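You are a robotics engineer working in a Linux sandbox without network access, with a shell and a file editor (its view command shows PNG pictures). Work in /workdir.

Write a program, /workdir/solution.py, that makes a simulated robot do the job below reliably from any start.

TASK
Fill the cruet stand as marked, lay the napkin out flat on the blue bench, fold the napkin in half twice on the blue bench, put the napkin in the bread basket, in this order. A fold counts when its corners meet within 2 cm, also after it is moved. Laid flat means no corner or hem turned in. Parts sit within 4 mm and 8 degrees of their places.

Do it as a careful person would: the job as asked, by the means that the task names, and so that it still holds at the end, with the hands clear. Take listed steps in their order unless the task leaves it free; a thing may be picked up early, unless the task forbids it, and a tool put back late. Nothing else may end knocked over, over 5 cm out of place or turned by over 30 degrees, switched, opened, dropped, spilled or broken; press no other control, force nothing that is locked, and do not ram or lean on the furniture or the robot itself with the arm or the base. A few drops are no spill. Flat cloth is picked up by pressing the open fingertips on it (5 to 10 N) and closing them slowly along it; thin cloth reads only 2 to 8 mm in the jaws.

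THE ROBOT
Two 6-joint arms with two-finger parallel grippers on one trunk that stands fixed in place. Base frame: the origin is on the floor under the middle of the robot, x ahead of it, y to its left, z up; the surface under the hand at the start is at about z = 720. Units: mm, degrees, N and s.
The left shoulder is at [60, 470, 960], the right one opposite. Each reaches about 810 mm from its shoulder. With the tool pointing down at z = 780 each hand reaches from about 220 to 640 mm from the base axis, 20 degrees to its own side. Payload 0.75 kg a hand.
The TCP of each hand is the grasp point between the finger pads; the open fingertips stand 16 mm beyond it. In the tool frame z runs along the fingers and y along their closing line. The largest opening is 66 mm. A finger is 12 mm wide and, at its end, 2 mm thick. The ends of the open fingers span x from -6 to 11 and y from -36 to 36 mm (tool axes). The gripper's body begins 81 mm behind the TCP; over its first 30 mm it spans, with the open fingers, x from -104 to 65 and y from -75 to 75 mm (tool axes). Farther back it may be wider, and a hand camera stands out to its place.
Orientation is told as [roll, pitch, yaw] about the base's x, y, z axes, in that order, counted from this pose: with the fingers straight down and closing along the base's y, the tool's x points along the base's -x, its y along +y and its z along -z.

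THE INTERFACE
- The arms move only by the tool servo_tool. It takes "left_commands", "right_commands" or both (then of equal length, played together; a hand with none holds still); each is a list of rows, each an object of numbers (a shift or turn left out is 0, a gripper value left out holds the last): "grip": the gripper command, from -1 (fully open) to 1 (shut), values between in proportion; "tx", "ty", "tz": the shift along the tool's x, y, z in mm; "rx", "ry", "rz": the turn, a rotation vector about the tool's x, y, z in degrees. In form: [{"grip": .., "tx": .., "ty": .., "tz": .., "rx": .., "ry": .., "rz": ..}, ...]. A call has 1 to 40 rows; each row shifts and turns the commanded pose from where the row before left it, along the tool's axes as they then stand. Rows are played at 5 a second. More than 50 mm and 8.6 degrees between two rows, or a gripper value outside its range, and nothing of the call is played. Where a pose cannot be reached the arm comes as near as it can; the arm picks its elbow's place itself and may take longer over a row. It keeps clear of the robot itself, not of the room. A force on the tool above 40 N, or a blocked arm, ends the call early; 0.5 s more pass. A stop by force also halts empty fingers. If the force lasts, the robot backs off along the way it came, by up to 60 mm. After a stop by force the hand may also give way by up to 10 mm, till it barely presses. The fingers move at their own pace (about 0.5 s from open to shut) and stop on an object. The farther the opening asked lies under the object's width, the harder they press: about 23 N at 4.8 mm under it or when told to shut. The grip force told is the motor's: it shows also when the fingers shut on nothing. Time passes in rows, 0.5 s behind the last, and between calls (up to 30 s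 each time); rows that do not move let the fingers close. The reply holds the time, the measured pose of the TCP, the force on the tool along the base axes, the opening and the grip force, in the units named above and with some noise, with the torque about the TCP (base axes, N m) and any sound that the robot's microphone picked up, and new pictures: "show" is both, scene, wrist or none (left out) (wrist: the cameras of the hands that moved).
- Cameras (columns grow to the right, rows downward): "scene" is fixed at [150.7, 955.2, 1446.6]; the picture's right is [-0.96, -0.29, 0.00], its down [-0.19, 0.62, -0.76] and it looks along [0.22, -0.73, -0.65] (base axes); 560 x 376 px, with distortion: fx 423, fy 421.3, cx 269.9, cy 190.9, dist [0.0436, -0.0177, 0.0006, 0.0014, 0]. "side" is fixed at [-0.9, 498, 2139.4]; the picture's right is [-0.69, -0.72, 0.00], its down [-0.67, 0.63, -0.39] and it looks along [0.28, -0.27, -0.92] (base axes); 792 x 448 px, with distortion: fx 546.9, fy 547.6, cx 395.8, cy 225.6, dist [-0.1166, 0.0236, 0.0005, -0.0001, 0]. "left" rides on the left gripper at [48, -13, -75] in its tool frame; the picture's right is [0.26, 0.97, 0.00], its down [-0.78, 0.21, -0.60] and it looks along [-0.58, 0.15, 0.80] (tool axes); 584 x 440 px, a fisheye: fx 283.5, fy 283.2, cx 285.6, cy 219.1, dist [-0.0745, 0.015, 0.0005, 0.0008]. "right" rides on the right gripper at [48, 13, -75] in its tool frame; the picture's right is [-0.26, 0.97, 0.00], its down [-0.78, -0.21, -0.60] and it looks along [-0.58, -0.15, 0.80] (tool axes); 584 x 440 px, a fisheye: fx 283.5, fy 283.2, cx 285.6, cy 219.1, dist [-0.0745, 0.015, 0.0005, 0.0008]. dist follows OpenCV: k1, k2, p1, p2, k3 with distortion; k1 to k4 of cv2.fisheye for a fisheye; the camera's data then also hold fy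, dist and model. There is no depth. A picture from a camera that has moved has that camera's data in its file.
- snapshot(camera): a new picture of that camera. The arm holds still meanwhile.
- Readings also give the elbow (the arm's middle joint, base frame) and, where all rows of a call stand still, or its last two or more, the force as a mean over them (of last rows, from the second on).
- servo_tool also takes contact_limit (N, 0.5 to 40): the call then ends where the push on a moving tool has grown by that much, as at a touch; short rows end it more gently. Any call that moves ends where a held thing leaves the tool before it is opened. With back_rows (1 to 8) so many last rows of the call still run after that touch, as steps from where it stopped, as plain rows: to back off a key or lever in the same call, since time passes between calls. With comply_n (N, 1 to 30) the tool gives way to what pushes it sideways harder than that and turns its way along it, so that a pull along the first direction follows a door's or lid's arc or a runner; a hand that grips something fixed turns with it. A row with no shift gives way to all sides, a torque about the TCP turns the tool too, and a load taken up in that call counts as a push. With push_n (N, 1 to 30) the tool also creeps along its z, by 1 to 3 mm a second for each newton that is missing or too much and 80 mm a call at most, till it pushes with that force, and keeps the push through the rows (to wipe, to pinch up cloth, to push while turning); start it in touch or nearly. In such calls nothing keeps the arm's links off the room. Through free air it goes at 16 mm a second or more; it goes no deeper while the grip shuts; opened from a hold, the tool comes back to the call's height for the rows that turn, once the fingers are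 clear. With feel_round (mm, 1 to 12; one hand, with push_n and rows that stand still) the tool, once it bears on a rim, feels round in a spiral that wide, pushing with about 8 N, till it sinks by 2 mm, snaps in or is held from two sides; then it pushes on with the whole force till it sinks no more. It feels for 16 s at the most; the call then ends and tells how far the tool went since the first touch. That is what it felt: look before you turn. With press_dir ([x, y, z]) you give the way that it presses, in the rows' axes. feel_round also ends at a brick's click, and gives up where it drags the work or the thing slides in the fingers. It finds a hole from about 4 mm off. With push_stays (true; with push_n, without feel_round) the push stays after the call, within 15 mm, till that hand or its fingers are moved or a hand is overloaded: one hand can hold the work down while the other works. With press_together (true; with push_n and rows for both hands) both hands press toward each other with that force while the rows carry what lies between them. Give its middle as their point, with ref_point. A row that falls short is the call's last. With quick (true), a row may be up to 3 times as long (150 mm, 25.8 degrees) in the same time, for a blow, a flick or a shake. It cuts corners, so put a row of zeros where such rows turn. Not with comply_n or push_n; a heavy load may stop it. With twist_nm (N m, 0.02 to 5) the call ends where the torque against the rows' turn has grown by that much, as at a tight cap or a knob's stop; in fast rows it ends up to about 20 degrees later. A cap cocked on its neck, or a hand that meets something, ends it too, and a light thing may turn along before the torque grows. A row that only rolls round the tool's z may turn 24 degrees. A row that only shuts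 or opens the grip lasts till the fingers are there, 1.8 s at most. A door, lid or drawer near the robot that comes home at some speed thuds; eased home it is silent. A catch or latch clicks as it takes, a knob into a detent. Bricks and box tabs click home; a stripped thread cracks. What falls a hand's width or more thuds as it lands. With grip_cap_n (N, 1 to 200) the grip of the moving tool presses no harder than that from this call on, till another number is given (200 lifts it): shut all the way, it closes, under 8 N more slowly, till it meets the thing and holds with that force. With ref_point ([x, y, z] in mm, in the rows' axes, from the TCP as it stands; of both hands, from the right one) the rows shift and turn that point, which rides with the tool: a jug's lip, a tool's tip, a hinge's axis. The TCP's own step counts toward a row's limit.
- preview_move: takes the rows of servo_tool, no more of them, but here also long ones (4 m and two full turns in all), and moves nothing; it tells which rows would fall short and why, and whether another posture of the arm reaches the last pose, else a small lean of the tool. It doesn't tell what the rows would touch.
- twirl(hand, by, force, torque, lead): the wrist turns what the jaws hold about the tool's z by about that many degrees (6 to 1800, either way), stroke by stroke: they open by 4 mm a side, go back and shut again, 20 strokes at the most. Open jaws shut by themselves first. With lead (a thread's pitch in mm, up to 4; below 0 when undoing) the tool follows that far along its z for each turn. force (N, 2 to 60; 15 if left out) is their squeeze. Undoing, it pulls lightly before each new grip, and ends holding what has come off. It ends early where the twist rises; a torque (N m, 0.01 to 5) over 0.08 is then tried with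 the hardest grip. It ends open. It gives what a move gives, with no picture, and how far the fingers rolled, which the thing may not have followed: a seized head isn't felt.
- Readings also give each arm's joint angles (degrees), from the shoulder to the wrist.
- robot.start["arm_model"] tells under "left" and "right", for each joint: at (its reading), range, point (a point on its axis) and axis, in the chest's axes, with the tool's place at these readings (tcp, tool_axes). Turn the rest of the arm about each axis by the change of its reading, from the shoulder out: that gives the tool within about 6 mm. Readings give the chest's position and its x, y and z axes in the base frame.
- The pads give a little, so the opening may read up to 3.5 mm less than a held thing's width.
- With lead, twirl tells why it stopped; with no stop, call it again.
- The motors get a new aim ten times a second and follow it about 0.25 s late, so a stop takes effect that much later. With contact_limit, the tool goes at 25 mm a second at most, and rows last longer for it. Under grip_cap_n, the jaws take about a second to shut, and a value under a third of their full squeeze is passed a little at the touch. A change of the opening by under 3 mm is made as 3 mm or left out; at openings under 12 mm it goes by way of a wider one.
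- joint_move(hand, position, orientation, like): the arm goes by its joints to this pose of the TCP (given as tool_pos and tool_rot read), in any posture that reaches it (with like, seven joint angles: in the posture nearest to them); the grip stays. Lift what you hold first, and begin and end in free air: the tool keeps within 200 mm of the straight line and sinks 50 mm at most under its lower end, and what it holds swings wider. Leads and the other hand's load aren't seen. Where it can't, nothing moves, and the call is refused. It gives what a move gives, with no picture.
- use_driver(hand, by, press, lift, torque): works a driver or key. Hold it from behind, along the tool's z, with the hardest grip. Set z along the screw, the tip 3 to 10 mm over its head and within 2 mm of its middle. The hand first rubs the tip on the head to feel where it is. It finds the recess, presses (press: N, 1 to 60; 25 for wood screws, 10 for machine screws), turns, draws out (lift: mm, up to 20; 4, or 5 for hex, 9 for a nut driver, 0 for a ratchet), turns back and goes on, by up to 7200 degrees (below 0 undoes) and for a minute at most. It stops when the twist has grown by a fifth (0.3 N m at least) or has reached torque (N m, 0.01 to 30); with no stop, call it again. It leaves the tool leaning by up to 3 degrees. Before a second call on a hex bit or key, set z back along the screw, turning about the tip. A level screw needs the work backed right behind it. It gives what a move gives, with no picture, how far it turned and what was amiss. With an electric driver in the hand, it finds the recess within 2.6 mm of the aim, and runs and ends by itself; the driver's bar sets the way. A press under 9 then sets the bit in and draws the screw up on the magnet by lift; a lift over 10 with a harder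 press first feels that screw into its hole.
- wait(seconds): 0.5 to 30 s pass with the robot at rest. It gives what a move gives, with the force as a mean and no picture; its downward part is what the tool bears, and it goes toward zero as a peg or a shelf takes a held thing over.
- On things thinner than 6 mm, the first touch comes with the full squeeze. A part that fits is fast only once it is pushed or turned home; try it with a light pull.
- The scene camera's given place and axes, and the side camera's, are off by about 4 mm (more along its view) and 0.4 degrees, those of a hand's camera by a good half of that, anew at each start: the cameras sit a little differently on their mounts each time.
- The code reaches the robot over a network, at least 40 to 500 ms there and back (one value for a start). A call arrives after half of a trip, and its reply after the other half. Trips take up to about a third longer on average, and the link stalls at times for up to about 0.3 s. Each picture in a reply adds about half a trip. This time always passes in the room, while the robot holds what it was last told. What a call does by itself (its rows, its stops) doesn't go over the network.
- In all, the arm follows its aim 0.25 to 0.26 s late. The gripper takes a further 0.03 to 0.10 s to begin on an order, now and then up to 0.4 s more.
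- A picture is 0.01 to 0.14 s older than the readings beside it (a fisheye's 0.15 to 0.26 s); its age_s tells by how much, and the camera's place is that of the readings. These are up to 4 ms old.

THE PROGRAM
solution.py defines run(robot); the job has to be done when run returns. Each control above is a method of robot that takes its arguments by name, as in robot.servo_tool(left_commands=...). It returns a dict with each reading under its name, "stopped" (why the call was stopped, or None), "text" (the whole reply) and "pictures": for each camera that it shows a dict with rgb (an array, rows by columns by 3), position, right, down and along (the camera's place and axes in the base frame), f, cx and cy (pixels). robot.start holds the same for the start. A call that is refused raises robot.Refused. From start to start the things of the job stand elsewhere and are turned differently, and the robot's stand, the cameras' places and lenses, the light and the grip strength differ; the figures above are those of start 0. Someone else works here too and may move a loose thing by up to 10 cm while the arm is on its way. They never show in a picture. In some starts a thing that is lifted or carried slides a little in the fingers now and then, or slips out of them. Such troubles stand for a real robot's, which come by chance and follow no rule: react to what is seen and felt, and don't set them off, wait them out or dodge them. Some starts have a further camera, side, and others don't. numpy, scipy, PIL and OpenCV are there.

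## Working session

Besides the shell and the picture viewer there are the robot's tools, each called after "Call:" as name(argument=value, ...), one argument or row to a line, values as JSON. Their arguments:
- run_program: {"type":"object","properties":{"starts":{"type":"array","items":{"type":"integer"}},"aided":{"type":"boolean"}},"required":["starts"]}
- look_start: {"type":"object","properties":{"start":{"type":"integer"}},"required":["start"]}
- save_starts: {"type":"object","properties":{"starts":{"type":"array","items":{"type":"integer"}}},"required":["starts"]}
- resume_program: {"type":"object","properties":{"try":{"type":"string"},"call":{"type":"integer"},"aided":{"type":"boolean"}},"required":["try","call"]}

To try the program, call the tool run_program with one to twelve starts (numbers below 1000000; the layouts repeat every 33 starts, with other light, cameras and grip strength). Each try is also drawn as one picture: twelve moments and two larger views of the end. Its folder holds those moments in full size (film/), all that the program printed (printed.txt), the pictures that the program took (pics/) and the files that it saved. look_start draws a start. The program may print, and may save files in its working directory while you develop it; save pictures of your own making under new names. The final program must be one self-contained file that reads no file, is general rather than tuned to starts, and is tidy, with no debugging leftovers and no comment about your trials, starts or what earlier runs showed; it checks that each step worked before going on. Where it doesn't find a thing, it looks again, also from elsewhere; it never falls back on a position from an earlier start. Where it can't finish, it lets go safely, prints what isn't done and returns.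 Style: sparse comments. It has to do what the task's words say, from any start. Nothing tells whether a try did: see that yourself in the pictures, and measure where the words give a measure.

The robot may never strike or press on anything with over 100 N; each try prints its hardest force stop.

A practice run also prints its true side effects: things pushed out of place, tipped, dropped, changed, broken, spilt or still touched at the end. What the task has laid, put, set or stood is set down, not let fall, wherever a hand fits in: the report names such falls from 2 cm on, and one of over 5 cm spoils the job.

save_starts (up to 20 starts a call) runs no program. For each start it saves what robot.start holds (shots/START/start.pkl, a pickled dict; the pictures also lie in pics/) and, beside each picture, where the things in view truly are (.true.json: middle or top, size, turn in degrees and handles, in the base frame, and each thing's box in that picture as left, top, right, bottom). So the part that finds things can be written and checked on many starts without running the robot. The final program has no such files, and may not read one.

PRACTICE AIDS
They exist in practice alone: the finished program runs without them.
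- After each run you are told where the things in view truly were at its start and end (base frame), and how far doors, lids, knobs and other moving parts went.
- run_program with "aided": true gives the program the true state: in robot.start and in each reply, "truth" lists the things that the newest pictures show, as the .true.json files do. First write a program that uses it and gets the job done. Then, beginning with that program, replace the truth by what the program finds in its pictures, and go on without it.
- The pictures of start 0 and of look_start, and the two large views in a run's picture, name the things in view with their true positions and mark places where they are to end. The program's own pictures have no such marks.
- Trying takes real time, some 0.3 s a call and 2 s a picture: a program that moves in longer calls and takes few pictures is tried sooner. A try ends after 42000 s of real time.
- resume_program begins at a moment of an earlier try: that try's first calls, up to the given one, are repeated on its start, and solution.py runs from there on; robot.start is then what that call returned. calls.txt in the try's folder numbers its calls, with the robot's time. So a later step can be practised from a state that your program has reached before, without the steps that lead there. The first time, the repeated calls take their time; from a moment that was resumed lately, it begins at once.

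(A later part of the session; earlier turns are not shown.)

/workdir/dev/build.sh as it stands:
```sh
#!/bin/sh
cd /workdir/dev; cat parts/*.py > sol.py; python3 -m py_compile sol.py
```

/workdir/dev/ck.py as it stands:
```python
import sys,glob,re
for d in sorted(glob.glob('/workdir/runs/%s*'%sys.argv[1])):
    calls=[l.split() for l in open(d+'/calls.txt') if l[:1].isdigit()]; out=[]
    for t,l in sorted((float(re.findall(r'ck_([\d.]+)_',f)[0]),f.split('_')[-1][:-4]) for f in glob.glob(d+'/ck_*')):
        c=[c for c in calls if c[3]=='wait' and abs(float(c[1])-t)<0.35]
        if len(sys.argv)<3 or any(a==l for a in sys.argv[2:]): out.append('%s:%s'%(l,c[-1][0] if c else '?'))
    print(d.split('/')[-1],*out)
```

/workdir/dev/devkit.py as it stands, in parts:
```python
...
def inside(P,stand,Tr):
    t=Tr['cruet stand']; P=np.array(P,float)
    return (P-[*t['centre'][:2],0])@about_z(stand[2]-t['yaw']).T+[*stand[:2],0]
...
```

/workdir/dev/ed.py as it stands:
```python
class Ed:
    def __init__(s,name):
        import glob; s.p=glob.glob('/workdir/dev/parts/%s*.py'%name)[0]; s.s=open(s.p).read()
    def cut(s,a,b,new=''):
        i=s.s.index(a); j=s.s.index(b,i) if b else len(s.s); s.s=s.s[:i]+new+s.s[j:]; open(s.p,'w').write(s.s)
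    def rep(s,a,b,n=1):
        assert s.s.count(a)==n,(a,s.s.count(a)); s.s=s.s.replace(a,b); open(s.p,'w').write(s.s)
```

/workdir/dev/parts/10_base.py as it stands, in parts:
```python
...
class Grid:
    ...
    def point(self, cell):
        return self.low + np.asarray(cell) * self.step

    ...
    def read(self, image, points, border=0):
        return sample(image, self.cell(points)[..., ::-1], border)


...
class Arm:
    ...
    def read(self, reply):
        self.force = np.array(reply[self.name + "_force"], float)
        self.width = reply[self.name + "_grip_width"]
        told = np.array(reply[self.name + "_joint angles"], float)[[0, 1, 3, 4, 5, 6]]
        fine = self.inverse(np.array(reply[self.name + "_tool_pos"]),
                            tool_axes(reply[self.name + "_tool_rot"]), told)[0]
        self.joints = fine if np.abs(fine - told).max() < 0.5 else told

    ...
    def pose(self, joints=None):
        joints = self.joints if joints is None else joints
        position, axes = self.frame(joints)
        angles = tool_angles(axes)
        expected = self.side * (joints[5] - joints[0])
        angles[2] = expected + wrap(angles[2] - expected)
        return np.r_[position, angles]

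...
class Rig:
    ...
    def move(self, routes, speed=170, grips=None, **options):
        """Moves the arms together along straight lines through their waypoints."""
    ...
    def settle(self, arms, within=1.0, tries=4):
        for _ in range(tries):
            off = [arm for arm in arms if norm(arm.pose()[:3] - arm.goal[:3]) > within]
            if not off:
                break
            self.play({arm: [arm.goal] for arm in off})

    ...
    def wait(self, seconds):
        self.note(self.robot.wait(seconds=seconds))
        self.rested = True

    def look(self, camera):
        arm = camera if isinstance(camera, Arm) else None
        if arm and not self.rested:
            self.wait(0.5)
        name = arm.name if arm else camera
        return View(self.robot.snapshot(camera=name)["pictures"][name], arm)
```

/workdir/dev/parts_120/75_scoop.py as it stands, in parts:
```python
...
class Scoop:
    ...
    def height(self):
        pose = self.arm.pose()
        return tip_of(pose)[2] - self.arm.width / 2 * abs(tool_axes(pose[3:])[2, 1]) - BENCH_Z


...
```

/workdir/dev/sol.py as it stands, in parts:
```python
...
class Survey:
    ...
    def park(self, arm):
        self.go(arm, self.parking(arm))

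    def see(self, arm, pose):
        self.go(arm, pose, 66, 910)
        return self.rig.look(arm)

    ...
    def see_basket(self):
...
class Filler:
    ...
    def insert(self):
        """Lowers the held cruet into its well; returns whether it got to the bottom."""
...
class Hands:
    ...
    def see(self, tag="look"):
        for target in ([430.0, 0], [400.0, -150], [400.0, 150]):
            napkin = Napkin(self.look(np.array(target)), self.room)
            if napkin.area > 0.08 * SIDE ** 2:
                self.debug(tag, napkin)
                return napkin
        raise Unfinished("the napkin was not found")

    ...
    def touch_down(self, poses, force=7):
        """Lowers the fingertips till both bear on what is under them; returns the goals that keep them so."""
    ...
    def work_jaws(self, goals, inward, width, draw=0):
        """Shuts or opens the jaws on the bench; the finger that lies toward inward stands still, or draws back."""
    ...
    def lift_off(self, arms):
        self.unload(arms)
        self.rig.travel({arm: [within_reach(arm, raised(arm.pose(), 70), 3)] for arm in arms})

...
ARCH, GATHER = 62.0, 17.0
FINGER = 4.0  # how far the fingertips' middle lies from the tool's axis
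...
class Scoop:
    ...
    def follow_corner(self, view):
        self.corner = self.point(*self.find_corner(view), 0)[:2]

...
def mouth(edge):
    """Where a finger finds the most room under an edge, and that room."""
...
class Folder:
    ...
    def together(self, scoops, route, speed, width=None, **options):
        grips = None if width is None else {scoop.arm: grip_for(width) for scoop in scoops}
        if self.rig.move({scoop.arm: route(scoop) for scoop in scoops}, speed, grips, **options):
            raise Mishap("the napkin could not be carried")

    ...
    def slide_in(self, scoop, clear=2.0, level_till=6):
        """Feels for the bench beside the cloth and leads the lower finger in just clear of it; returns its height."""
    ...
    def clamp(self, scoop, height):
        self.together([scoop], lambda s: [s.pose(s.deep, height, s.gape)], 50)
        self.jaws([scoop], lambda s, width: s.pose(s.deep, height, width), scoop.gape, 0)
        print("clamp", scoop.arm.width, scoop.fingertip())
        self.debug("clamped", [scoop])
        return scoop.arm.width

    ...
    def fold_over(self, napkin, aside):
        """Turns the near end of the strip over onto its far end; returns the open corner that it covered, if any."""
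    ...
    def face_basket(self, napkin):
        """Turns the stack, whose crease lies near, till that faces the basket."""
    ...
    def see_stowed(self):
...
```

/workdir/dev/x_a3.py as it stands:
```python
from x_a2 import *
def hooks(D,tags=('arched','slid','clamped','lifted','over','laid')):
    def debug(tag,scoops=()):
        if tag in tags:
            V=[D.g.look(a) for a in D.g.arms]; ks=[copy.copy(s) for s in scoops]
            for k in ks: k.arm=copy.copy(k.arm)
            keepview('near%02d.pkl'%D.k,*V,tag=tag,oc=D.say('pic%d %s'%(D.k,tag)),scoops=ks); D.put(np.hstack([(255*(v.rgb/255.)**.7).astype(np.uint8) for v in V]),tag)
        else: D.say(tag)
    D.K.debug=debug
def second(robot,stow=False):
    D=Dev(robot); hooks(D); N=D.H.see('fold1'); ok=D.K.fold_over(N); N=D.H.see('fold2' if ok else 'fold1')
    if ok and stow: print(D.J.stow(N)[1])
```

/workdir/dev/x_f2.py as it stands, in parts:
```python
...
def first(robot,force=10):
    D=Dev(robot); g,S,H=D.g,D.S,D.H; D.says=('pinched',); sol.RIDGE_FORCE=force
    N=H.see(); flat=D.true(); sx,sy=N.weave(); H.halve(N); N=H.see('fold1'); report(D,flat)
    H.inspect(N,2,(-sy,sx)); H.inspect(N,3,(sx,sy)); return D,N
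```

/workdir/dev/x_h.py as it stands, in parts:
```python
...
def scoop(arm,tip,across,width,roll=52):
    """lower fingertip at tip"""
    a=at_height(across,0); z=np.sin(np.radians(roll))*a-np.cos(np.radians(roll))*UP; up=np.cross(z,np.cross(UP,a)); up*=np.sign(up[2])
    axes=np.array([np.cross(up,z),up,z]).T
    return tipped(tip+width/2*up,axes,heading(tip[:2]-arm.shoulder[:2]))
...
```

View /workdir/dev/o.png

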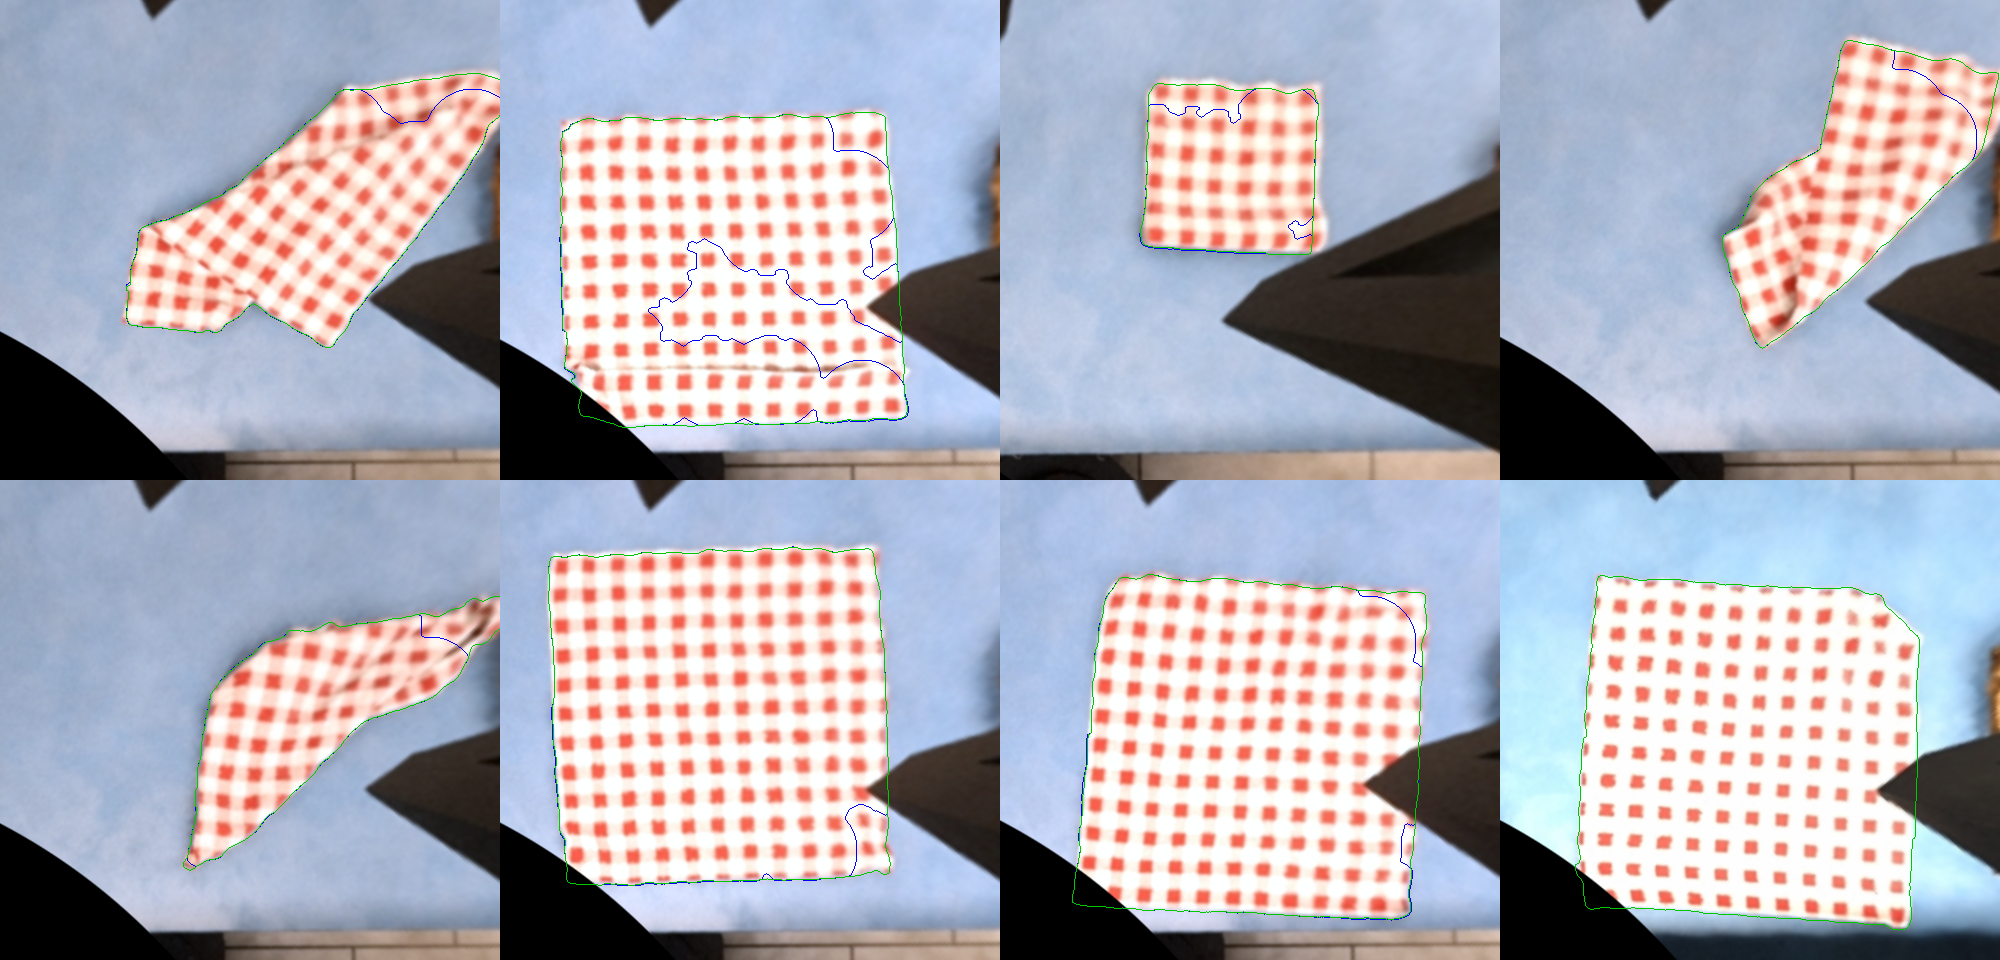

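```bash
cd /workdir/dev; python3 - <<'E'
from ed import Ed
e=Ed('70'); e.rep("seen = (warm > 0) &","seen = (warm > -0.02) &")
E
for r in ../runs/15[0-7]_*; do [ -f $r/out.txt ] && grep -A2 "^left " $r/out.txt | grep -v "^--" | tr '\n' ' ' | sed "s/left/\n$(basename $r) left/g"; done | cut -c1-120; echo; for r in ../runs/15[5-7]_*; do echo == $r; awk '/ turned$/{p=1} p{print} / look$/{p=0}' $r/out.txt | cut -c1-230 | grep -v "near\|layers\|^facing\|sides"; done
```

```text
151_start71 left 2.3740367668874427  907 over [[559, -82, 46], [570, -78, 9], [572, -79, 1], [563, -67, 51]] 0.25 top 51
151_start72 left 8.698314471140419  778 over [[567, -55, 55], [563, -67, 36], [577, -80, 3], [578, -78, 1]] 0.25 top 55 
155_start74 left 4.600041283559676 corner [ 1. -2.] corner [ 2.5 -0.5] 
155_start75 left 15.211597591918954 corner [4.5 2.5] corner [7.  5.5] 
156_start76 left 30.200423782902007 corner [-2.5  2. ] corner [6. 0.] 
156_start77 left 8.759272145479766 corner [ 1. -5.] corner [ 8.  -3.5] 
157_start78 left 6.357855260670409 corner [ 5.5 -1.5] corner [8. 4.] 
157_start79 left 19.867377706770235 corner [ 2.  -0.5] corner [3. 2.] 
157_start79 left 10.113164705523495 corner [2.  1.5] corner [8.5 5. ] 
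157_start79 left 30.524521346427004 corner [0.5 2. ] corner [2. 1.] 
157_start80 left 24.516215871293014 corner [  5. -10.] corner [11.5  6.5] 
157_start80 left -1.0765347629319209 corner [ 0.5 -0.5] corner [7.5 0.5] 

== ../runs/155_start73
== ../runs/155_start74
1177 pic23 turned
   seen 0.255 [165. 167. 170. 165.]  [4. 2. 3. 2.] [3. 2.] [13, 14, 17, 17] 
[0.6, 0.3, 3.5] [-2.1, -0.7, 0.2] [-0.4, -1.9, 0.2] [0.7, -2.2, -0.0] [-1.0, 0.6, 0.0] [-1.6, -0.4, 0.0] [-0.2, -0.8, 0.1] [0.7, -1.3, -0.1] [-0.9, 0.6, 0.6] clamp 2.6 [83.7 22.5 13.5]
1214 pic24 stowed
   seen 0.250 [165. 165. 165. 165.]  [2. 4. 1. 1.] [2. 2.] [12, 16, 11, 12] 
JUDGE [[2.9, 0.6], [4.9, 1.8], [0.0, 1.1], [2.7, 1.9]] 5.0
draw 11.6 [ -3.7 164. ]
1259 pic26 stowed
   seen 0.249 [165. 165. 165. 164.]  [2. 4. 1. 1.] [2. 3.] [12, 17, 10, 13] 
The cruet stand is filled and the folded napkin is in the bread basket.
== ../runs/155_start75
== ../runs/156_start76
1593 pic44 turned
   seen 0.256 [163. 167. 171. 169.]  [5. 5. 6. 2.] [4. 3.] [16, 17, 16, 11] 
1613 pic45 turned
   seen 0.255 [162. 167. 170. 170.]  [6. 6. 6. 2.] [4. 4.] [16, 14, 16, 10] 
[1.6, 0.9, 1.4] [2.7, 1.4, 2.1] [2.5, 1.5, 0.7] [3.1, 0.4, 0.3] [3.3, 0.6, 0.4] [4.9, -0.2, 0.3] [4.5, -0.1, 0.3] [4.3, -0.5, 0.3] [2.4, 1.1, 0.2] clamp 2.1 [86.5 23.  15.7]
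1642 pic46 turned
   seen 0.241 [164. 159. 167. 156.]  [4. 1. 5. 1.] [6. 8.] [12, 17, 14, 14] 
[1.2, 1.6, 1.1] [-0.1, 2.2, -0.1] [0.7, 1.9, 1.1] [1.0, 2.5, -0.1] [0.2, 2.1, -0.1] [1.0, 2.0, 0.9] [1.6, 2.6, 0.7] [1.8, 2.6, 0.7] [1.9, 2.2, 1.0] clamp 2.1 [94.8 22.5 13. ]
1669 pic47 turned
   seen 0.240 [165. 160. 166. 155.]  [3. 2. 5. 2.] [5. 8.] [14, 18, 17, 13] 
[0.4, -0.3, 0.2] [1.0, 0.5, 1.2] [1.8, -0.6, 0.1] [2.7, -2.4, 0.1] [2.9, -2.2, -0.0] [3.2, -3.0, 0.1] [3.4, -2.8, 0.1] [2.0, -1.7, 0.1] [0.5, -0.3, 2.4] clamp 2.6 [70.9 22.3 12.9]
1703 pic48 stowed
   seen 0.246 [171. 164. 157. 164.]  [2. 1. 7. 2.] [6. 3.] [16, 13, 16, 12] 
JUDGE [[5.0, 8.0], [8.0, 8.2], [1.1, 0.0], [2.1, 0.9]] 10.7
draw 11.4 [-38.3 211.9]
1745 pic50 stowed
   seen 0.247 [171. 164. 158. 164.]  [2. 1. 7. 2.] [6. 4.] [15, 12, 17, 12] 
The cruet stand is filled and the folded napkin is in the bread basket.
== ../runs/156_start77
 833 pic13 turned
   seen 0.257 [168. 168. 168. 166.]  [3. 2. 5. 1.] [2. 3.] [12, 14, 20, 12] 
[1.8, 0.2, -0.1] [0.8, 0.4, 1.8] [1.4, 0.9, 0.5] [1.4, 1.1, 0.2] [2.3, 0.5, 0.1] [2.8, -0.8, -0.0] [1.5, 0.9, 0.5] [1.6, 1.2, 0.8] [1.5, 0.9, 0.1] clamp 2.5 [84.2 23.9 15.1]
 872 pic14 stowed
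   seen 0.249 [166. 165. 162. 165.]  [1. 2. 0. 1.] [2. 2.] [12, 13, 9, 12] 
JUDGE [[5.0, 3.0], [6.0, 5.1], [0.0, 0.7], [3.0, 2.3]] 7.4
draw 11.4 [-33.7 111.3]
draw 3.1 [-13.7  -0.5]
 936 pic16 stowed
   seen 0.249 [166. 165. 163. 164.]  [2. 2. 1. 1.] [2. 2.] [10, 13, 9, 12] 
The cruet stand is filled and the folded napkin is in the bread basket.
== ../runs/157_start78
1226 pic25 turned
   seen 0.259 [174. 168. 170. 165.]  [10. 11.  6.  4.] [9. 2.] [19, 24, 12, 16] 
[0.6, -1.7, -0.1] [0.9, -0.2, 1.7] [0.2, -0.8, 0.1] [1.1, -2.3, -0.2] [1.2, -2.2, 0.2] [0.2, -0.8, 0.7] [0.1, -0.7, 1.1] [0.5, -2.1, 0.1] [1.0, -1.9, 1.2] clamp 6.4 [81.9 21.5 13.5]
1260 pic26 turned
   seen 0.259 [175. 165. 169. 167.]  [ 7. 13.  6.  4.] [9. 2.] [19, 36, 13, 16] 
[0.2, -0.2, 0.4] [0.8, 0.2, 2.7] [-0.0, 0.4, 0.3] [1.1, -0.1, 0.3] [1.6, -0.4, 0.1] [1.8, -1.3, 0.1] [2.0, -1.5, 0.1] [2.7, -1.9, 0.2] [-0.0, 1.3, 0.2] clamp 2.3 [95.  23.2 15. ]
1297 pic27 stowed
   seen 0.256 [172. 166. 165. 167.]  [3. 6. 5. 2.] [6. 3.] [13, 13, 14, 13] 
JUDGE [[6.0, 10.4], [6.0, 11.4], [0.0, 2.3], [2.9, 3.5]] 10.9
draw 11.3 [-36.6 115.4]
draw 2.9 [ -0.  -33.7]
1358 pic29 stowed
   seen 0.257 [172. 166. 166. 167.]  [3. 6. 4. 2.] [6. 3.] [14, 10, 14, 13] 
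The cruet stand is filled and the folded napkin is in the bread basket.
== ../runs/157_start79
1573 pic36 turned
   seen 0.266 [176. 170. 172. 165.]  [3. 3. 6. 7.] [6. 2.] [14, 17, 14, 17] 
[1.4, 0.0, -0.1] [2.1, 1.9, 2.5] [0.8, 2.1, -0.0] [3.2, 0.5, -0.1] [2.6, 1.4, -0.1] [1.4, 0.8, -0.1] [2.6, 1.3, -0.2] [2.4, 1.0, 0.4] [2.5, 1.3, 0.6] clamp 2.5 [86.5 24.4 14.5]
1610 pic37 stowed
   seen 0.279 [171. 181. 169. 178.]  [ 2.  5. 11.  2.] [8. 1.] [14, 17, 19, 10] 
1619 pic38 look
2690 pic67 turned
   seen 0.261 [172. 164. 176. 165.]  [4. 5. 9. 3.] [6. 2.] [14, 16, 20, 16] 
[1.1, -1.2, 0.1] [1.2, -1.9, 1.0] [0.2, -2.1, 0.5] [0.8, -2.2, 1.0] [1.1, -2.2, 0.8] [0.9, -2.1, -0.1] [1.0, -2.1, 1.3] [0.4, -1.7, 2.1] [0.8, -1.1, 1.2] clamp 2.0 [87.1 21.4 14. ]
2721 pic68 turned
   seen 0.249 [175. 154. 174. 157.]  [ 2.  2. 10.  3.] [6. 7.] [14, 18, 21, 17] 
[0.1, 0.2, 0.3] [-1.9, 1.1, 0.2] [-0.7, -0.3, 0.4] [-0.1, -0.5, 0.2] [-0.0, -0.9, 0.2] [0.8, -1.4, -0.1] [1.0, -2.0, 0.2] [0.4, -1.4, 0.4] [-2.2, 0.6, 0.4] clamp 2.2 [97.5 22.8 12.9]
2756 pic69 stowed
   seen 0.272 [166. 176. 170. 177.]  [2. 4. 2. 2.] [2. 2.] [12, 13, 12, 10] 
2766 pic70 look
== ../runs/157_start80
3368 pic80 turned
   seen 0.265 [171. 168. 171. 171.]  [4. 4. 9. 3.] [6. 2.] [17, 19, 21, 14] 
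[-2.2, 0.5, 0.2] [-1.4, 0.3, 2.0] [-1.1, 0.3, 1.7] [-2.0, 1.1, 0.2] [-1.5, 0.9, 0.2] [-1.2, 0.6, 0.9] [-0.9, -0.1, 0.0] [0.1, -1.8, -0.1] [-2.0, 0.3, -0.0] clamp 2.1 [83.9 22.5 15.7]
3400 pic81 turned
   seen 0.260 [173. 164. 169. 168.]  [1. 4. 8. 4.] [5. 4.] [14, 19, 18, 14] 
[-0.2, -0.5, 1.5] [0.1, -0.2, 2.7] [-0.3, 0.5, 0.6] [0.0, 0.4, 0.5] [1.6, -0.0, 0.4] [2.3, -1.9, 0.2] [2.8, -1.7, 0.0] [3.8, -2.4, 0.2] [0.9, 0.2, 0.4] clamp 2.1 [96.7 24.7 16.7]
3433 pic82 turned
   seen 0.257 [172. 164. 169. 165.]  [2. 3. 7. 3.] [5. 5.] [15, 19, 19, 14] 
[1.8, 0.8, 0.5] [1.6, 1.6, 1.7] [1.2, 1.7, 1.3] [2.5, 1.2, 0.2] [3.7, -1.1, 0.3] [4.6, -1.6, 0.0] [4.6, -1.2, 0.3] [4.0, -0.1, 0.3] [3.7, 0.2, 0.2] clamp 2.1 [72.3 23.6 15.9]
3469 pic83 stowed
   seen 0.246 [167. 178. 160. 156.]  [13. 14.  5.  2.] [12.  9.] [16, 22, 18, 11] 
3479 pic84 look
```

```bash
cd /workdir/dev; grep -ln "class Dev" *.py; sed -n '/class Dev/,/^def /p' $(grep -ln "class Dev" *.py | head -1) | cut -c1-260; grep -n "    def move" -A32 parts/10_base.py; grep -n "    def play" -A45 parts/10_base.py; sed -n '/ 793 /,/fold2/p' ../runs/157_start79/out.txt | cut -c1-240 | head -60
```

```text
devkit.py
class Dev:
    """builds the job's objects, fresh or from the checkpoint that matches robot.start"""
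    def __init__(s,robot,old=None):
        s.J=J=Job(robot); s.g=g=J.rig; watch(g); s.S=J.survey; s.room=s.S.room; s.M,s.F,s.H,s.K=J.mover,J.filler,J.hands,J.folder; s.K.debug=s.scooping; s.limit=99
        s.k=0; s.log=[]; s.label='start'; s.ref=None; s.F.debug=lambda *a:None; s.H.debug=s.debug; s.pics=(); s.aided='truth' in robot.start
        t=robot.start['time_s']
        if old:
            d=pickle.load(open('/workdir/runs/%s/state.pkl'%old,'rb')); s.restore(dict(arms=d['rig']['arms'],cal=d['cal'],room=d['room'],ref=(d['room'].stand,d['T0']),shifts=(np.zeros(2),np.zeros(2)),label='filled'))
        elif t>1:
            for f in sorted(glob.glob('/workdir/runs/*/ck_%.1f_*.pkl'%t)):
                d=pickle.load(open(f,'rb'))
                if np.abs(d['arms'][0].joints-g.left.joints).max()+np.abs(d['arms'][1].joints-g.right.joints).max()<0.5: s.restore(d); break
            else: raise SystemExit('no checkpoint')
    def restore(s,d):
        C=s.S.calibration; C.places=d['cal'].places; C.sightings=d['cal'].sightings
        for a,b in zip(s.g.arms,d['arms']): a.__dict__.update(b.__dict__)
        for sg,_ in C.sightings: sg.view.arm=getattr(s.g,sg.view.arm.name)
        by={c.name:c for c in CRUETS}; r=d['room']
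        s.room.ledge,s.room.basket,s.room.loose,s.room.seated=r.ledge,r.basket,{by[c.name]:f for c,f in r.loose.items()},[by[c.name] for c in r.seated]
        s.M.stand_shift,s.M.basket_shift=d['shifts']; s.ref=d['ref']; s.label=d['label']; s.g.wait(0.5)
    def ck(s,label):
        s.g.wait(0.5); s.label=label
        for sg,_ in s.S.calibration.sightings: sg.view.rgb=sg.view.rgb[:1,:1]; sg.view.__dict__.pop('tones',None)
        save('ck_%.1f_%s.pkl'%(s.g.reply['time_s'],label),dict(arms=s.g.arms,cal=s.S.calibration,room=s.room,ref=s.ref,shifts=(s.M.stand_shift,s.M.basket_shift),label=label))
    def mark(s):
        if s.aided: s.ref=(s.room.stand.copy(),tru(s.g))
    def true(s,reply=None):
        if not s.aided: return None
        t=T(reply or {}).get('napkin')
        for c in s.g.fixed+['left','right']:
            t=t or T(s.g.robot.snapshot(camera=c)).get('napkin')
        s.t=t
        return inside(t['own_corners'],*s.ref) if t else None
    def say(s,tag,reply=None):
        oc=s.true(reply)
        if oc is not None: print('%4d'%s.g.reply['time_s'],tag,(oc-[0,0,720]).round().astype(int).tolist(),s.t['lies_open'],'top',int(s.t['top_z']-720),'shear %.1f %d %d'%shear(oc) if s.t['lies_open']>.8 else 'gaps %s'%[int(norm(oc[i]-oc[j])) for i in range(4)
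        return oc
    def put(s,im,tag=''):
        im=np.ascontiguousarray(im); cv2.putText(im,'%d %s'%(s.k,tag),(40,34),0,.8,(255,255,0),2); png('top%02d.png'%s.k,im); s.k+=1
    def debug(s,tag,N=None,marks=()):
        if N is not None:
            oc=s.say('pic%d %s'%(s.k,tag)); c=np.array([430,0]) if tag[0]=='l' else N.middle.round(); h=260 if tag[0]=='l' else 195 if tag=='fold1' else 130; s.put(cv2.resize(draw(N,oc,c-h,c+h,marks,view=-1,plain=tag[0]!='l'),(520,520)),tag)
            vs=[copy.copy(v) for v in N.views]
            for v in vs: v.__dict__.pop('tones',None); v.arm=copy.copy(v.arm)
            save('look%02d.pkl'%(s.k-1),dict(views=vs,oc=oc,room=s.room,t=getattr(s,'t',None))); s.ck('%s.%d'%(tag,s.k-1))
            print("   seen %.3f" % (N.area / SIDE ** 2), N.sides.round(), "%.1f" % N.shear if N.area > 0.85 * SIDE ** 2 else "", N.tip_gaps.round(), np.round(N.dents), [int(t[2]) for t in N.tips], N.end_widths().round() if tag=='fold1' else '')
            s.limit-=1
            if s.limit<=0 and tag=='look': raise Unfinished('dev limit')
        elif tag in s.pics:
            s.say(tag); p=tip_of(s.g.right.pose()); p[2]=(p[2]+720)/2
            for c in s.cams:
                v=s.g.look(c); r=int(200*v.focal[0]/norm(p-v.position)); m=np.clip(v.project(p),r,np.array(v.rgb.shape[1::-1])-r).astype(int)
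                s.put(cv2.resize(v.rgb[m[1]-r:m[1]+r,m[0]-r:m[0]+r],(520,520),interpolation=cv2.INTER_CUBIC),tag)
        elif tag in s.says: s.say(tag)
    says=(); zooms=False; cams=('scene',)
    def scooping(s,tag,scoops=()):
        for c in scoops if s.zooms else ():
            v=s.g.look(c.arm); w=copy.copy(v); w.arm=copy.copy(v.arm); k=copy.copy(c); k.arm=w.arm; save('scoop%02d.pkl'%s.k,(tag,w,k)); r=130 if tag=='tunnel' else 150; m=np.clip(v.project(c.point(45,0,5)),r,[584-r,440-r]).astype(int); v.rgb=(255*(v.rgb/255.)
            s.put(cv2.resize(np.rot90(v.rgb[m[1]-r:m[1]+r,m[0]-r:m[0]+r],2 if tag=='tunnel' else -c.arm.side),(520,520),interpolation=cv2.INTER_CUBIC),tag)
        s.debug(tag)
def previews(g):
360:    def move(self, routes, speed=170, grips=None, **options):
361-        """Moves the arms together along straight lines through their waypoints."""
362-        routes = {arm: np.vstack([arm.goal, np.atleast_2d(route)]) for arm, route in routes.items()}
363-        paths = {arm: [] for arm in routes}
364-        for leg in range(len(next(iter(routes.values()))) - 1):
365-            steps = np.array([route[leg + 1] - route[leg] for route in routes.values()])
366-            count = int(max(norm(steps[:, :3]).max() / (speed / 5), norm(steps[:, 3:]).max() / 7)) + 1
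367-            for (arm, route), step in zip(routes.items(), steps):
368-                paths[arm] += [route[leg] + step * (k + 1) / count for k in range(count)]
369-        return self.play(paths, grips, **options)
370-
371-    def travel(self, routes, speed=170, grips=None):
372-        stopped = self.move(routes, speed, grips)
373-        if stopped:
374-            raise Mishap("an arm was stopped on its way: " + stopped)
375-
376-    def unwind(self, arm, pose):
377-        """Takes an arm to a pose by its joints, if its wrist has flipped out of the usual posture."""
378-        if np.abs(arm.joints - arm.posture(arm.pose())[0]).max() < 60 and abs(arm.joints[3]) < 120:
379-            return
380-        print("UNWIND", arm.name, arm.joints, arm.pose())
381-        self.move({arm: [raised(arm.goal, max(0, 930 - arm.goal[2]))]})
382-        joints = arm.posture(pose)[0]
383-        position, axes = arm.forward(joints)
384-        self.note(self.robot.joint_move(hand=arm.name, position=position.tolist(),
385-                                        orientation=tool_angles(axes).tolist(), like=np.insert(joints, 2, 0).tolist()))
386-        arm.command, arm.goal = arm.joints - arm.lag(arm.joints)[0], arm.pose()
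387-
388-    def settle(self, arms, within=1.0, tries=4):
389-        for _ in range(tries):
390-            off = [arm for arm in arms if norm(arm.pose()[:3] - arm.goal[:3]) > within]
391-            if not off:
392-                break
331:    def play(self, paths, grips=None, pressing=False, **options):
332-        """Plays equally long lists of poses, one a row; returns why it was stopped, or None."""
333-        first, count = 0, len(next(iter(paths.values())))
334-        grips = {arm: np.broadcast_to((grips or {}).get(arm, arm.grip), count) for arm in paths}
335-        while first < count:
336-            last = first + int(np.ceil((count - first) / np.ceil((count - first) / 40)))
337-            commands, states = {}, {}
338-            for arm, path in paths.items():
339-                commands[arm.name + "_commands"], states[arm] = arm.rows(path[first:last], grips[arm][first:last])
340-            stopped = self.note(self.robot.servo_tool(**commands, **options))
341-            cut = re.search(r"(?:the arm can:|stopped in) row (\d+)", self.reply["text"])
342-            if cut:
343-                last = min(last, first + max(1, int(cut[1])))
344-            for arm, path in paths.items():
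345-                (arm.command, run), arm.goal = states[arm][last - first - 1], np.array(path[last - 1])
346-                arm.grip = float(grips[arm][last - 1])
347-                if stopped or cut and norm(arm.pose()[:3] - arm.goal[:3]) > 12:
348-                    arm.command, arm.goal = arm.joints - arm.lag(arm.joints)[0], arm.pose()
349-                elif not pressing:
350-                    known = np.where(np.abs(run) > 1, np.sign(run), 0)
351-                    arm.assume(np.clip(arm.drag(), np.where(known > 0, 0.8, -1.2), np.where(known < 0, -0.8, 1.2)))
352-            # bunched cloth that settles in the jaws is told as lost
353-            if stopped and not ("left the tool" in stopped and all(1 < arm.width < 12 for arm in paths)):
354-                return stopped
355-            if any(norm(arm.goal[:3] - path[last - 1][:3]) > 60 for arm, path in paths.items()):
356-                return "out of reach"
357-            first = last
358-        return None
359-
360-    def move(self, routes, speed=170, grips=None, **options):
361-        """Moves the arms together along straight lines through their waypoints."""
362-        routes = {arm: np.vstack([arm.goal, np.atleast_2d(route)]) for arm, route in routes.items()}
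363-        paths = {arm: [] for arm in routes}
364-        for leg in range(len(next(iter(routes.values()))) - 1):
365-            steps = np.array([route[leg + 1] - route[leg] for route in routes.values()])
366-            count = int(max(norm(steps[:, :3]).max() / (speed / 5), norm(steps[:, 3:]).max() / 7)) + 1
367-            for (arm, route), step in zip(routes.items(), steps):
368-                paths[arm] += [route[leg] + step * (k + 1) / count for k in range(count)]
369-        return self.play(paths, grips, **options)
370-
371-    def travel(self, routes, speed=170, grips=None):
372-        stopped = self.move(routes, speed, grips)
373-        if stopped:
374-            raise Mishap("an arm was stopped on its way: " + stopped)
375-
376-    def unwind(self, arm, pose):
 793 pic13 fold1
   seen 0.506 [330. 163. 337. 168.]  [6. 6. 3. 2.] [6. 4.] [12, 13, 16, 12] [162. 170.]
pic14 near
layers [253.4 -69.1] (np.float32(0.8249287), array([8., 0.]))
pic15 near
layers [588.3 -75. ] (np.float32(0.8706341), array([ 2.3, -1.8]))
JUDGE [[0.0, 0.0], [0.0, 8.0], [2.3, 6.0], [0.0, 0.0]] 8.0
corner [0.5 3.5]
mouth [17.2 -7.5  8.5] 61.21037734782794 7.279486123114235
[1.0, -0.4, 0.5] [1.3, 0.1, 2.2] [2.8, -0.2, 2.3] [2.5, 0.2, 1.7] [2.1, 0.3, 0.1] [3.3, -1.0, 0.2] [0.8, 0.6, 0.1] [1.2, -0.0, 1.6] [1.6, 0.4, 2.4] clamp 2.9 [35.8 23.2  3.9]
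corner [ 4.  21.5]
under 0.0
corner [-4.  6.]
[-0.6, 0.5, 3.5] [0.7, 0.9, 2.7] [0.5, 1.2, 2.3] [0.7, 1.4, 1.8] [1.3, 1.8, 2.3] [0.4, 0.9, 1.9] [0.7, 0.7, 2.8] clamp 0.0 [24.2 14.1  4.2]
corner [ 3.  -8.5]
[-0.7, 0.4, 2.5] [0.2, -0.4, 1.0] [0.3, 0.5, 0.4] [0.6, -0.2, 0.4] [1.3, -0.6, 0.3] [1.8, -1.0, 0.2] [2.2, -1.9, 0.1] clamp 0.0 [24.5 14.3  5.7]
corner [ 0.  -0.5]
[0.0, -0.4, 1.1] [-0.2, 0.9, 1.1] [0.5, 0.3, 0.3] [1.4, -1.0, 0.3] [1.5, -1.8, 0.1] [2.2, -2.5, 0.3] [-1.7, 0.6, 0.6] clamp 0.0 [24.  12.6  4.6]
corner [-0.5 -0.5]
[1.7, -0.0, 0.6] [1.1, 0.4, 1.5] [2.4, 0.7, 1.3] [1.8, 0.4, 0.2] [1.0, 0.2, 0.5] [2.4, -0.4, 0.3] [2.8, 0.3, -0.0] clamp 0.0 [25.2 13.1  5.3]
 935 pic16 fold1
   seen 0.503 [337. 163. 329. 167.]  [5. 5. 4. 4.] [4. 4.] [17, 16, 16, 12] [163. 168.]
pic17 near
layers [254.6 -70.6] (np.float32(0.8314658), array([ 8.1, -0.4]))
pic18 near
layers [582.7 -78.3] (np.float32(0.8657806), array([ 3.3, -1.8]))
JUDGE [[0.0, 0.0], [0.0, 8.1], [3.3, 6.0], [0.0, 0.0]] 8.1
corner [0. 3.]
mouth [26.  -7.   5.4] 60.960878098938544 3.293033310815224
[1.2, 0.4, 0.1] [0.5, 0.8, 2.0] [-1.1, 0.7, 0.3] [-1.0, 1.5, 0.5] [0.7, 2.4, 2.3] [-0.7, 0.2, 0.3] [-0.7, 0.5, 0.3] [-0.4, 0.6, 1.5] [0.2, 1.9, 3.3] clamp 2.2 [36.1 23.5  5. ]
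corner [ 7. 16.]
under 0.0
corner [2.5 5. ]
[-0.3, 1.3, 3.6] [-0.3, 1.9, 4.6] [0.3, 1.7, 2.1] [-0.2, 1.6, 1.8] [-0.9, 1.9, 1.3] [0.3, 1.3, 1.8] [0.3, 1.4, 2.6] clamp 0.0 [23.6 14.4  5.4]
corner [ 0.5 -3.5]
[-0.3, 0.7, 1.1] [0.7, 0.8, 0.6] [0.4, 1.3, 0.4] [0.1, 1.5, 0.1] [-0.2, 1.6, 0.0] [0.2, 0.8, 0.4] [1.0, 0.9, 0.3] clamp 0.0 [22.9 14.   4.1]
corner [-0.5  0.5]
[1.0, 1.6, 1.0] [-0.0, 2.0, 1.9] [0.5, -0.0, -0.2] [1.6, -0.4, -0.0] [1.4, -0.9, -0.3] [1.6, -0.8, -0.2] [-0.0, 1.0, 0.6] clamp 0.0 [23.8 14.   4.4]
corner [-0.5 -1. ]
[-0.6, 0.2, 1.0] [-1.2, 1.3, 0.1] [0.7, -0.3, 0.1] [1.8, -1.0, 0.1] [1.7, -1.8, -0.0] [1.9, -2.0, -0.0] [-0.3, -0.4, 0.1] clamp 1.8 [22.6 13.2  3.7]
lag 14 -1.8436835096527542
lag 7 2.915264564913935
lag 0 7.6335180555118365
under 0.0
left 19.867377706770235
corner [ 2.  -0.5]
corner [3. 2.]
tips [array([ 2.9,  2.3, -0.1]), array([ 2.2,  2.7, -0.2])]
1111 pic19 fold2
```

```bash
cd /workdir/dev; python3 - <<'E'
from ed import Ed
e=Ed('75')
e.rep('''level_till=6):
        """Feels for the bench beside the cloth and leads the lower finger in just clear of it; returns its height."""''','''level_till=6, sway=0):
        """Feels for the bench beside the cloth and leads the lower finger in just clear of it; returns its height.

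        A finger that sways along the edge drags the cloth inward less.
        """''')
e.rep('''            self.rig.move({scoop.arm: [scoop.pose(inside, height + trim, scoop.gape)]}, 40, pressing=True)
''','''            steps = [(4.5, sway), (1.5, -sway), (0, 0)] if sway and inside >= 0 else [(0, 0)]
            self.rig.move({scoop.arm: [scoop.pose(inside - short, height + trim, scoop.gape, ahead=ahead)
                                       for short, ahead in steps]}, 40, pressing=True)
''')
e.cut("    def take_crease(self, scoop):","    def give_back",'''    def ruck(self, scoop, gather):
        """Gathers an edge along itself, so that it stays arched."""
        hands, arm = self.hands, scoop.arm
        over = lambda height: scoop.pose(14, height, 0, -90, 52, ahead=14)
        self.together([scoop], lambda s: [s.pose(-16, 80, 0, -45, 46), over(50), over(14)], 130, RUCK)
        self.rig.settle([arm], 1.5, 3)
        hands.work_jaws(hands.touch_down({arm: over(6)}, 10), {arm: scoop.along}, RUCK - gather)
        self.rig.wait(2)
        self.debug("arched", [scoop])
        hands.work_jaws({arm: arm.goal}, {arm: scoop.along}, RUCK - 16)
        hands.lift_off([arm])

    def take_crease(self, scoop):
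        """Clamps the crease near its end; if it lies too flat for the finger, it is rucked up first."""
        scoop.grasp = 24
        for gather in (0, 30, 44, 52):
            if gather:
                self.ruck(scoop, gather)
            self.together([scoop], lambda s: [s.pose(-16, 80, 0, -45, 46), s.pose(-26, 14, s.gape)], 150, scoop.gape)
            view = self.rig.look(scoop.arm)
            scoop.follow_corner(view)
            if gather:
                edge = scoop.edge(view)
                print("mouth", edge[0], mouth(edge))
                self.debug("slid", [scoop])
                scoop.corner, scoop.grasp = scoop.point(0, min(edge[0, 1], 4), 0)[:2], mouth(edge)[0] + FINGER
            floor = self.slide_in(scoop, 0 if gather else 2)
            scoop.grasp = 24
            if self.clamp(scoop, floor + 3) > 0.6:
                return True
        return False

''')
e.rep("ARCH, GATHER = 62.0, 17.0","ARCH, GATHER, RUCK = 62.0, 17.0, 52.0\nSWAY = 12.0")
e.rep("self.slide_in(crease, 0, 16)","self.slide_in(crease, 0, 16, SWAY)")
E
bash build.sh; cat > x_v.py <<'E'
from x_a3 import *
import traceback, sol
def run(robot):
    D=Dev(robot); hooks(D,('arched','slid'))
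    try:
        N=D.H.see('fold1'); ok=D.K.fold_over(N,0); N=D.H.see('fold2' if ok else 'fold1')
        if ok:
            D.S.park(D.g.left); D.S.see_basket(); N=D.K.face_basket(N); hooks(D,('under',))
            if D.K.stow(N,0,1.7): D.K.see_stowed()
    except Exception: traceback.print_exc(file=sys.stdout)
def stow(robot,sway):
    D=Dev(robot); hooks(D,('under',)); sol.SWAY=sway; N=D.H.see('turned')
    if D.K.stow(N,0,1.7): D.K.see_stowed()
E
cat > ../solution.py <<'E'
import sys; sys.path.insert(0,'/workdir/dev'); import x_v
def run(robot): x_v.run(robot)
E
python3 ck.py 157_start79 | grep -i "fold1\|turned"; python3 -c "import x_v"
```

```text
157_start79 look.0:304 look.1:326 look.2:349 look.3:385 look.4:415 look.5:429 look.6:445 look.11:492 fold1.13:530 fold1.16:644 fold2.19:773 look.21:786 look.22:808 look.23:838 look.24:871 look.26:897 fold1.31:952 fold2.34:1040 turned.36:1075 stowed.37:1100 look.38:1107 look.39:1128 look.40:1161 look.41:1189 look.42:1211 look.43:1241 look.44:1272 look.45:1300 look.46:1323 look.47:1353 look.48:1386 look.49:1403 look.50:1431 look.51:1445 look.52:1477 look.53:1492 look.54:1526 look.55:1540 look.56:1578 look.57:1594 fold1.62:1661 fold2.65:1742 turned.67:1779 turned.68:1803 stowed.69:1827 look.70:1834 look.71:1857 look.72:1892 look.73:1926 look.74:1948 look.75:1975 look.76:1990 look.77:2023 look.78:2036 look.79:2066 look.80:2079 look.81:2094 look.82:2108
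```

```bash
cd /workdir/dev; python3 - <<'E'
s=open('devkit.py').read()
a="return inside(t['own_corners'],*s.ref) if t else None"
assert a in s
s=s.replace(a,"return (inside(t['own_corners'],*s.ref) if s.ref else np.array(t['own_corners'],float)) if t else None")
open('devkit.py','w').write(s)
E
grep -n "def inside" -A4 *.py | head; grep -n "def keepview" -A6 *.py | head -8; python3 -c "
import x_v,sol; print(x_v.Folder is sol.Folder, sol.SWAY)"
```

```text
devkit.py:8:def inside(P,stand,Tr):
devkit.py-9-    t=Tr['cruet stand']; P=np.array(P,float)
devkit.py-10-    return (P-[*t['centre'][:2],0])@about_z(stand[2]-t['yaw']).T+[*stand[:2],0]
devkit.py-11-LOG=[]
devkit.py-12-def WHY(g): return ' / '.join(l for l in g.reply['text'].split('\n') if not l.startswith(('left_','right_','time_s','chest')))[:260]
devkit.py:219:def keepview(name,*views,**more):
devkit.py-220-    vs=[copy.copy(v) for v in views]
devkit.py-221-    for v in vs: v.__dict__.pop('tones',None); v.arm=copy.copy(v.arm)
devkit.py-222-    save(name,dict(views=vs,**more))
devkit.py-223-def whole(robot,limit=24,zooms=True,setup=None):
devkit.py-224-    import traceback
devkit.py-225-    D=Dev(robot); g,S,M,F,H,K,J=D.g,D.S,D.M,D.F,D.H,D.K,D.J; D.zooms=zooms; D.limit=limit
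True 12.0
```

Call:
resume_program(
  try="157_start79",
  call=530,
  aided=true,
)

```text
start 79: the program ran to its end; ended at 1000 s after 165 calls; force stops 0; side effects: cs basket was pushed out of place; picture: runs/158_start79/film.png
truly, at the start (base frame, mm): cruet stand middle [234.0, 306.0, 798.0], turned -98.0 degrees; oil flask middle [539.0, 453.0, 783.0], turned 42.0 degrees; vinegar flask middle [413.0, 376.0, 783.0], turned 113.0 degrees; salt shaker middle [412.0, 523.0, 752.0], turned -50.0 degrees; pepper shaker middle [565.0, 165.0, 752.0], turned -130.0 degrees; toothpick pot middle [445.0, 262.0, 753.0], turned 147.0 degrees; napkin middle [377.0, 78.0, 740.0], its own corners [[325.0, 77.0, 730.0], [384.0, -19.0, 722.0], [369.0, 91.0, 768.0], [355.0, 195.0, 721.0]], 16% lying open; blue bench top [390.0, 60.0, 720.0], turned -90.0 degrees; bread basket top [305.0, -260.0, 726.0], turned -90.0 degrees; bread basket middle [305.0, -260.0, 735.0], turned -90.0 degrees
truly, at the end (base frame, mm): cruet stand middle [314.0, 344.0, 798.0], turned -97.0 degrees; oil flask middle [347.0, 384.0, 791.0], turned -21.0 degrees; vinegar flask middle [337.0, 298.0, 791.0], turned 107.0 degrees; salt shaker middle [285.0, 405.0, 760.0], turned -99.0 degrees; pepper shaker middle [271.0, 292.0, 760.0], turned -64.0 degrees; toothpick pot middle [278.0, 348.0, 761.0], turned -130.0 degrees; napkin middle [392.0, -377.0, 729.0], its own corners [[467.0, -300.0, 738.0], [470.0, -296.0, 727.0], [467.0, -294.0, 729.0], [466.0, -301.0, 736.0]], 26% lying open; blue bench top [390.0, 60.0, 720.0], turned -90.0 degrees; bread basket top [393.0, -374.0, 726.0], turned -89.0 degrees; bread basket middle [393.0, -374.0, 735.0], turned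 -89.0 degrees
1, -75, 3], [286, -65, 18]] 0.49 top 18 gaps [5, 17]
corner [ 7.5 20. ]
under 0.0
 843 lifted [[282, -67, 52], [586, -76, 1], [591, -75, 4], [298, -67, 55]] 0.48 top 55 gaps [5, 16]
corner [-2.   6.5]
[-1.2, 0.5, 1.3] [-0.3, 1.8, 3.2] [0.3, 1.5, 2.7] [0.5, 0.8, 1.1] [0.2, 0.9, 3.0] [0.7, 0.5, 2.2] [0.3, -0.5, 2.5]  859 under [[265, -66, 17], [586, -76, 1], [591, -75, 4], [282, -66, 20]] 0.48 top 20 gaps [5, 17]
clamp 1.8 [22.9 13.9  3.7]
 862 clamped [[265, -66, 17], [586, -76, 1], [591, -75, 4], [282, -66, 20]] 0.48 top 20 gaps [5, 17]
lag 14 -1.8897684723678108
lag 7 -1.4926230768301254
lag 0 -2.4644774939566556
lag -7 1.0350483702599504
lag -14 4.899794520788719
under 0.0
 869 lifted [[292, -63, 77], [579, -77, 1], [583, -76, 4], [309, -64, 81]] 0.45 top 81 gaps [5, 17]
left 7.735187419649309
 884 over [[570, -67, 52], [579, -77, 1], [583, -75, 4], [553, -72, 49]] 0.26 top 52 gaps [52, 50, 5, 17, 54, 54]
corner [-2.5 -1.5]
corner [8.5 3.5]
tips [array([ 1.9, -0.6, -1.3]), array([0.4, 3. , 3.8])]
 888 laid [[572, -76, 33], [579, -77, 1], [583, -75, 4], [555, -79, 31]] 0.26 top 33 gaps [32, 31, 5, 17, 38, 39]
 892 off [[581, -75, 11], [580, -77, 1], [584, -75, 3], [573, -75, 11]] 0.26 top 26 gaps [10, 8, 4, 8, 12, 13]
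 896 off [[581, -75, 11], [580, -77, 1], [584, -75, 3], [572, -75, 11]] 0.26 top 17 gaps [10, 8, 4, 9, 12, 14]
 909 pic3 fold2 [[581, -75, 11], [580, -77, 1], [584, -75, 3], [572, -75, 11]] 0.26 top 17 gaps [10, 8, 4, 9, 12, 14]
   seen 0.257 [167. 169. 168. 166.]  [6. 3. 3. 3.] [3. 2.] [17, 17, 14, 12] 
facing -2.2244568
 950 pic4 turned [[474, 57, 12], [479, 57, 1], [477, 61, 3], [475, 50, 12]] 0.26 top 17 gaps [12, 10, 4, 7, 13, 14]
   seen 0.259 [168. 169. 171. 166.]  [4. 3. 4. 4.] [3. 3.] [13, 13, 17, 10] 
facing 86.44933319091797
[1.2, -0.2, 0.0] [3.2, 1.7, 2.8] [-0.2, 2.4, 1.0] [0.3, 2.4, 1.2] [0.5, 0.1, -0.0] [0.1, 0.5, -0.2] [-0.1, 0.9, -0.2] [1.7, 0.5, -0.1] [2.0, 0.8, 0.3]  976 pic5 under [[474, 57, 12], [479, 57, 1], [477, 61, 3], [475, 50, 12]] 0.26 top 23 gaps [12, 10, 4, 7, 13, 14]
clamp 2.9 [86.1 22.5 14.8]
 980 clamped [[474, 56, 11], [479, 57, 1], [476, 60, 4], [475, 49, 11]] 0.25 top 29 gaps [11, 8, 5, 7, 13, 13]
 988 laid [[467, -298, 18], [470, -296, 7], [467, -294, 9], [466, -301, 16]] 0.24 top 41 gaps [11, 9, 4, 3, 11, 9]
 997 pic6 stowed [[467, -300, 18], [470, -296, 7], [467, -294, 9], [466, -301, 16]] 0.26 top 20 gaps [12, 10, 4, 2, 11, 9]
   seen 0.256 [166. 168. 167. 167.]  [2. 3. 3. 3.] [2. 2.] [12, 14, 16, 12]
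```

```bash
cd /workdir/dev; sed 's/for gather in (0, 30, 44, 52)/for gather in (30, 44, 52)/' -i sol.py; cat >> x_v.py <<'E'
def ruck(robot):
    D=Dev(robot); hooks(D,('arched','slid')); dbg=D.K.debug
    D.K.debug=lambda tag,s=():dbg(tag,s) if s and list(s)[0].arm is D.g.left and tag in('arched','slid','clamped') else None
    try:
        N=D.H.see('fold1'); ok=D.K.fold_over(N,0); N=D.H.see('fold2' if ok else 'fold1')
    except Exception: traceback.print_exc(file=sys.stdout)
E
sed -i 's/x_v.run(robot)/x_v.ruck(robot)/' ../solution.py
```

```text
(no output)
```

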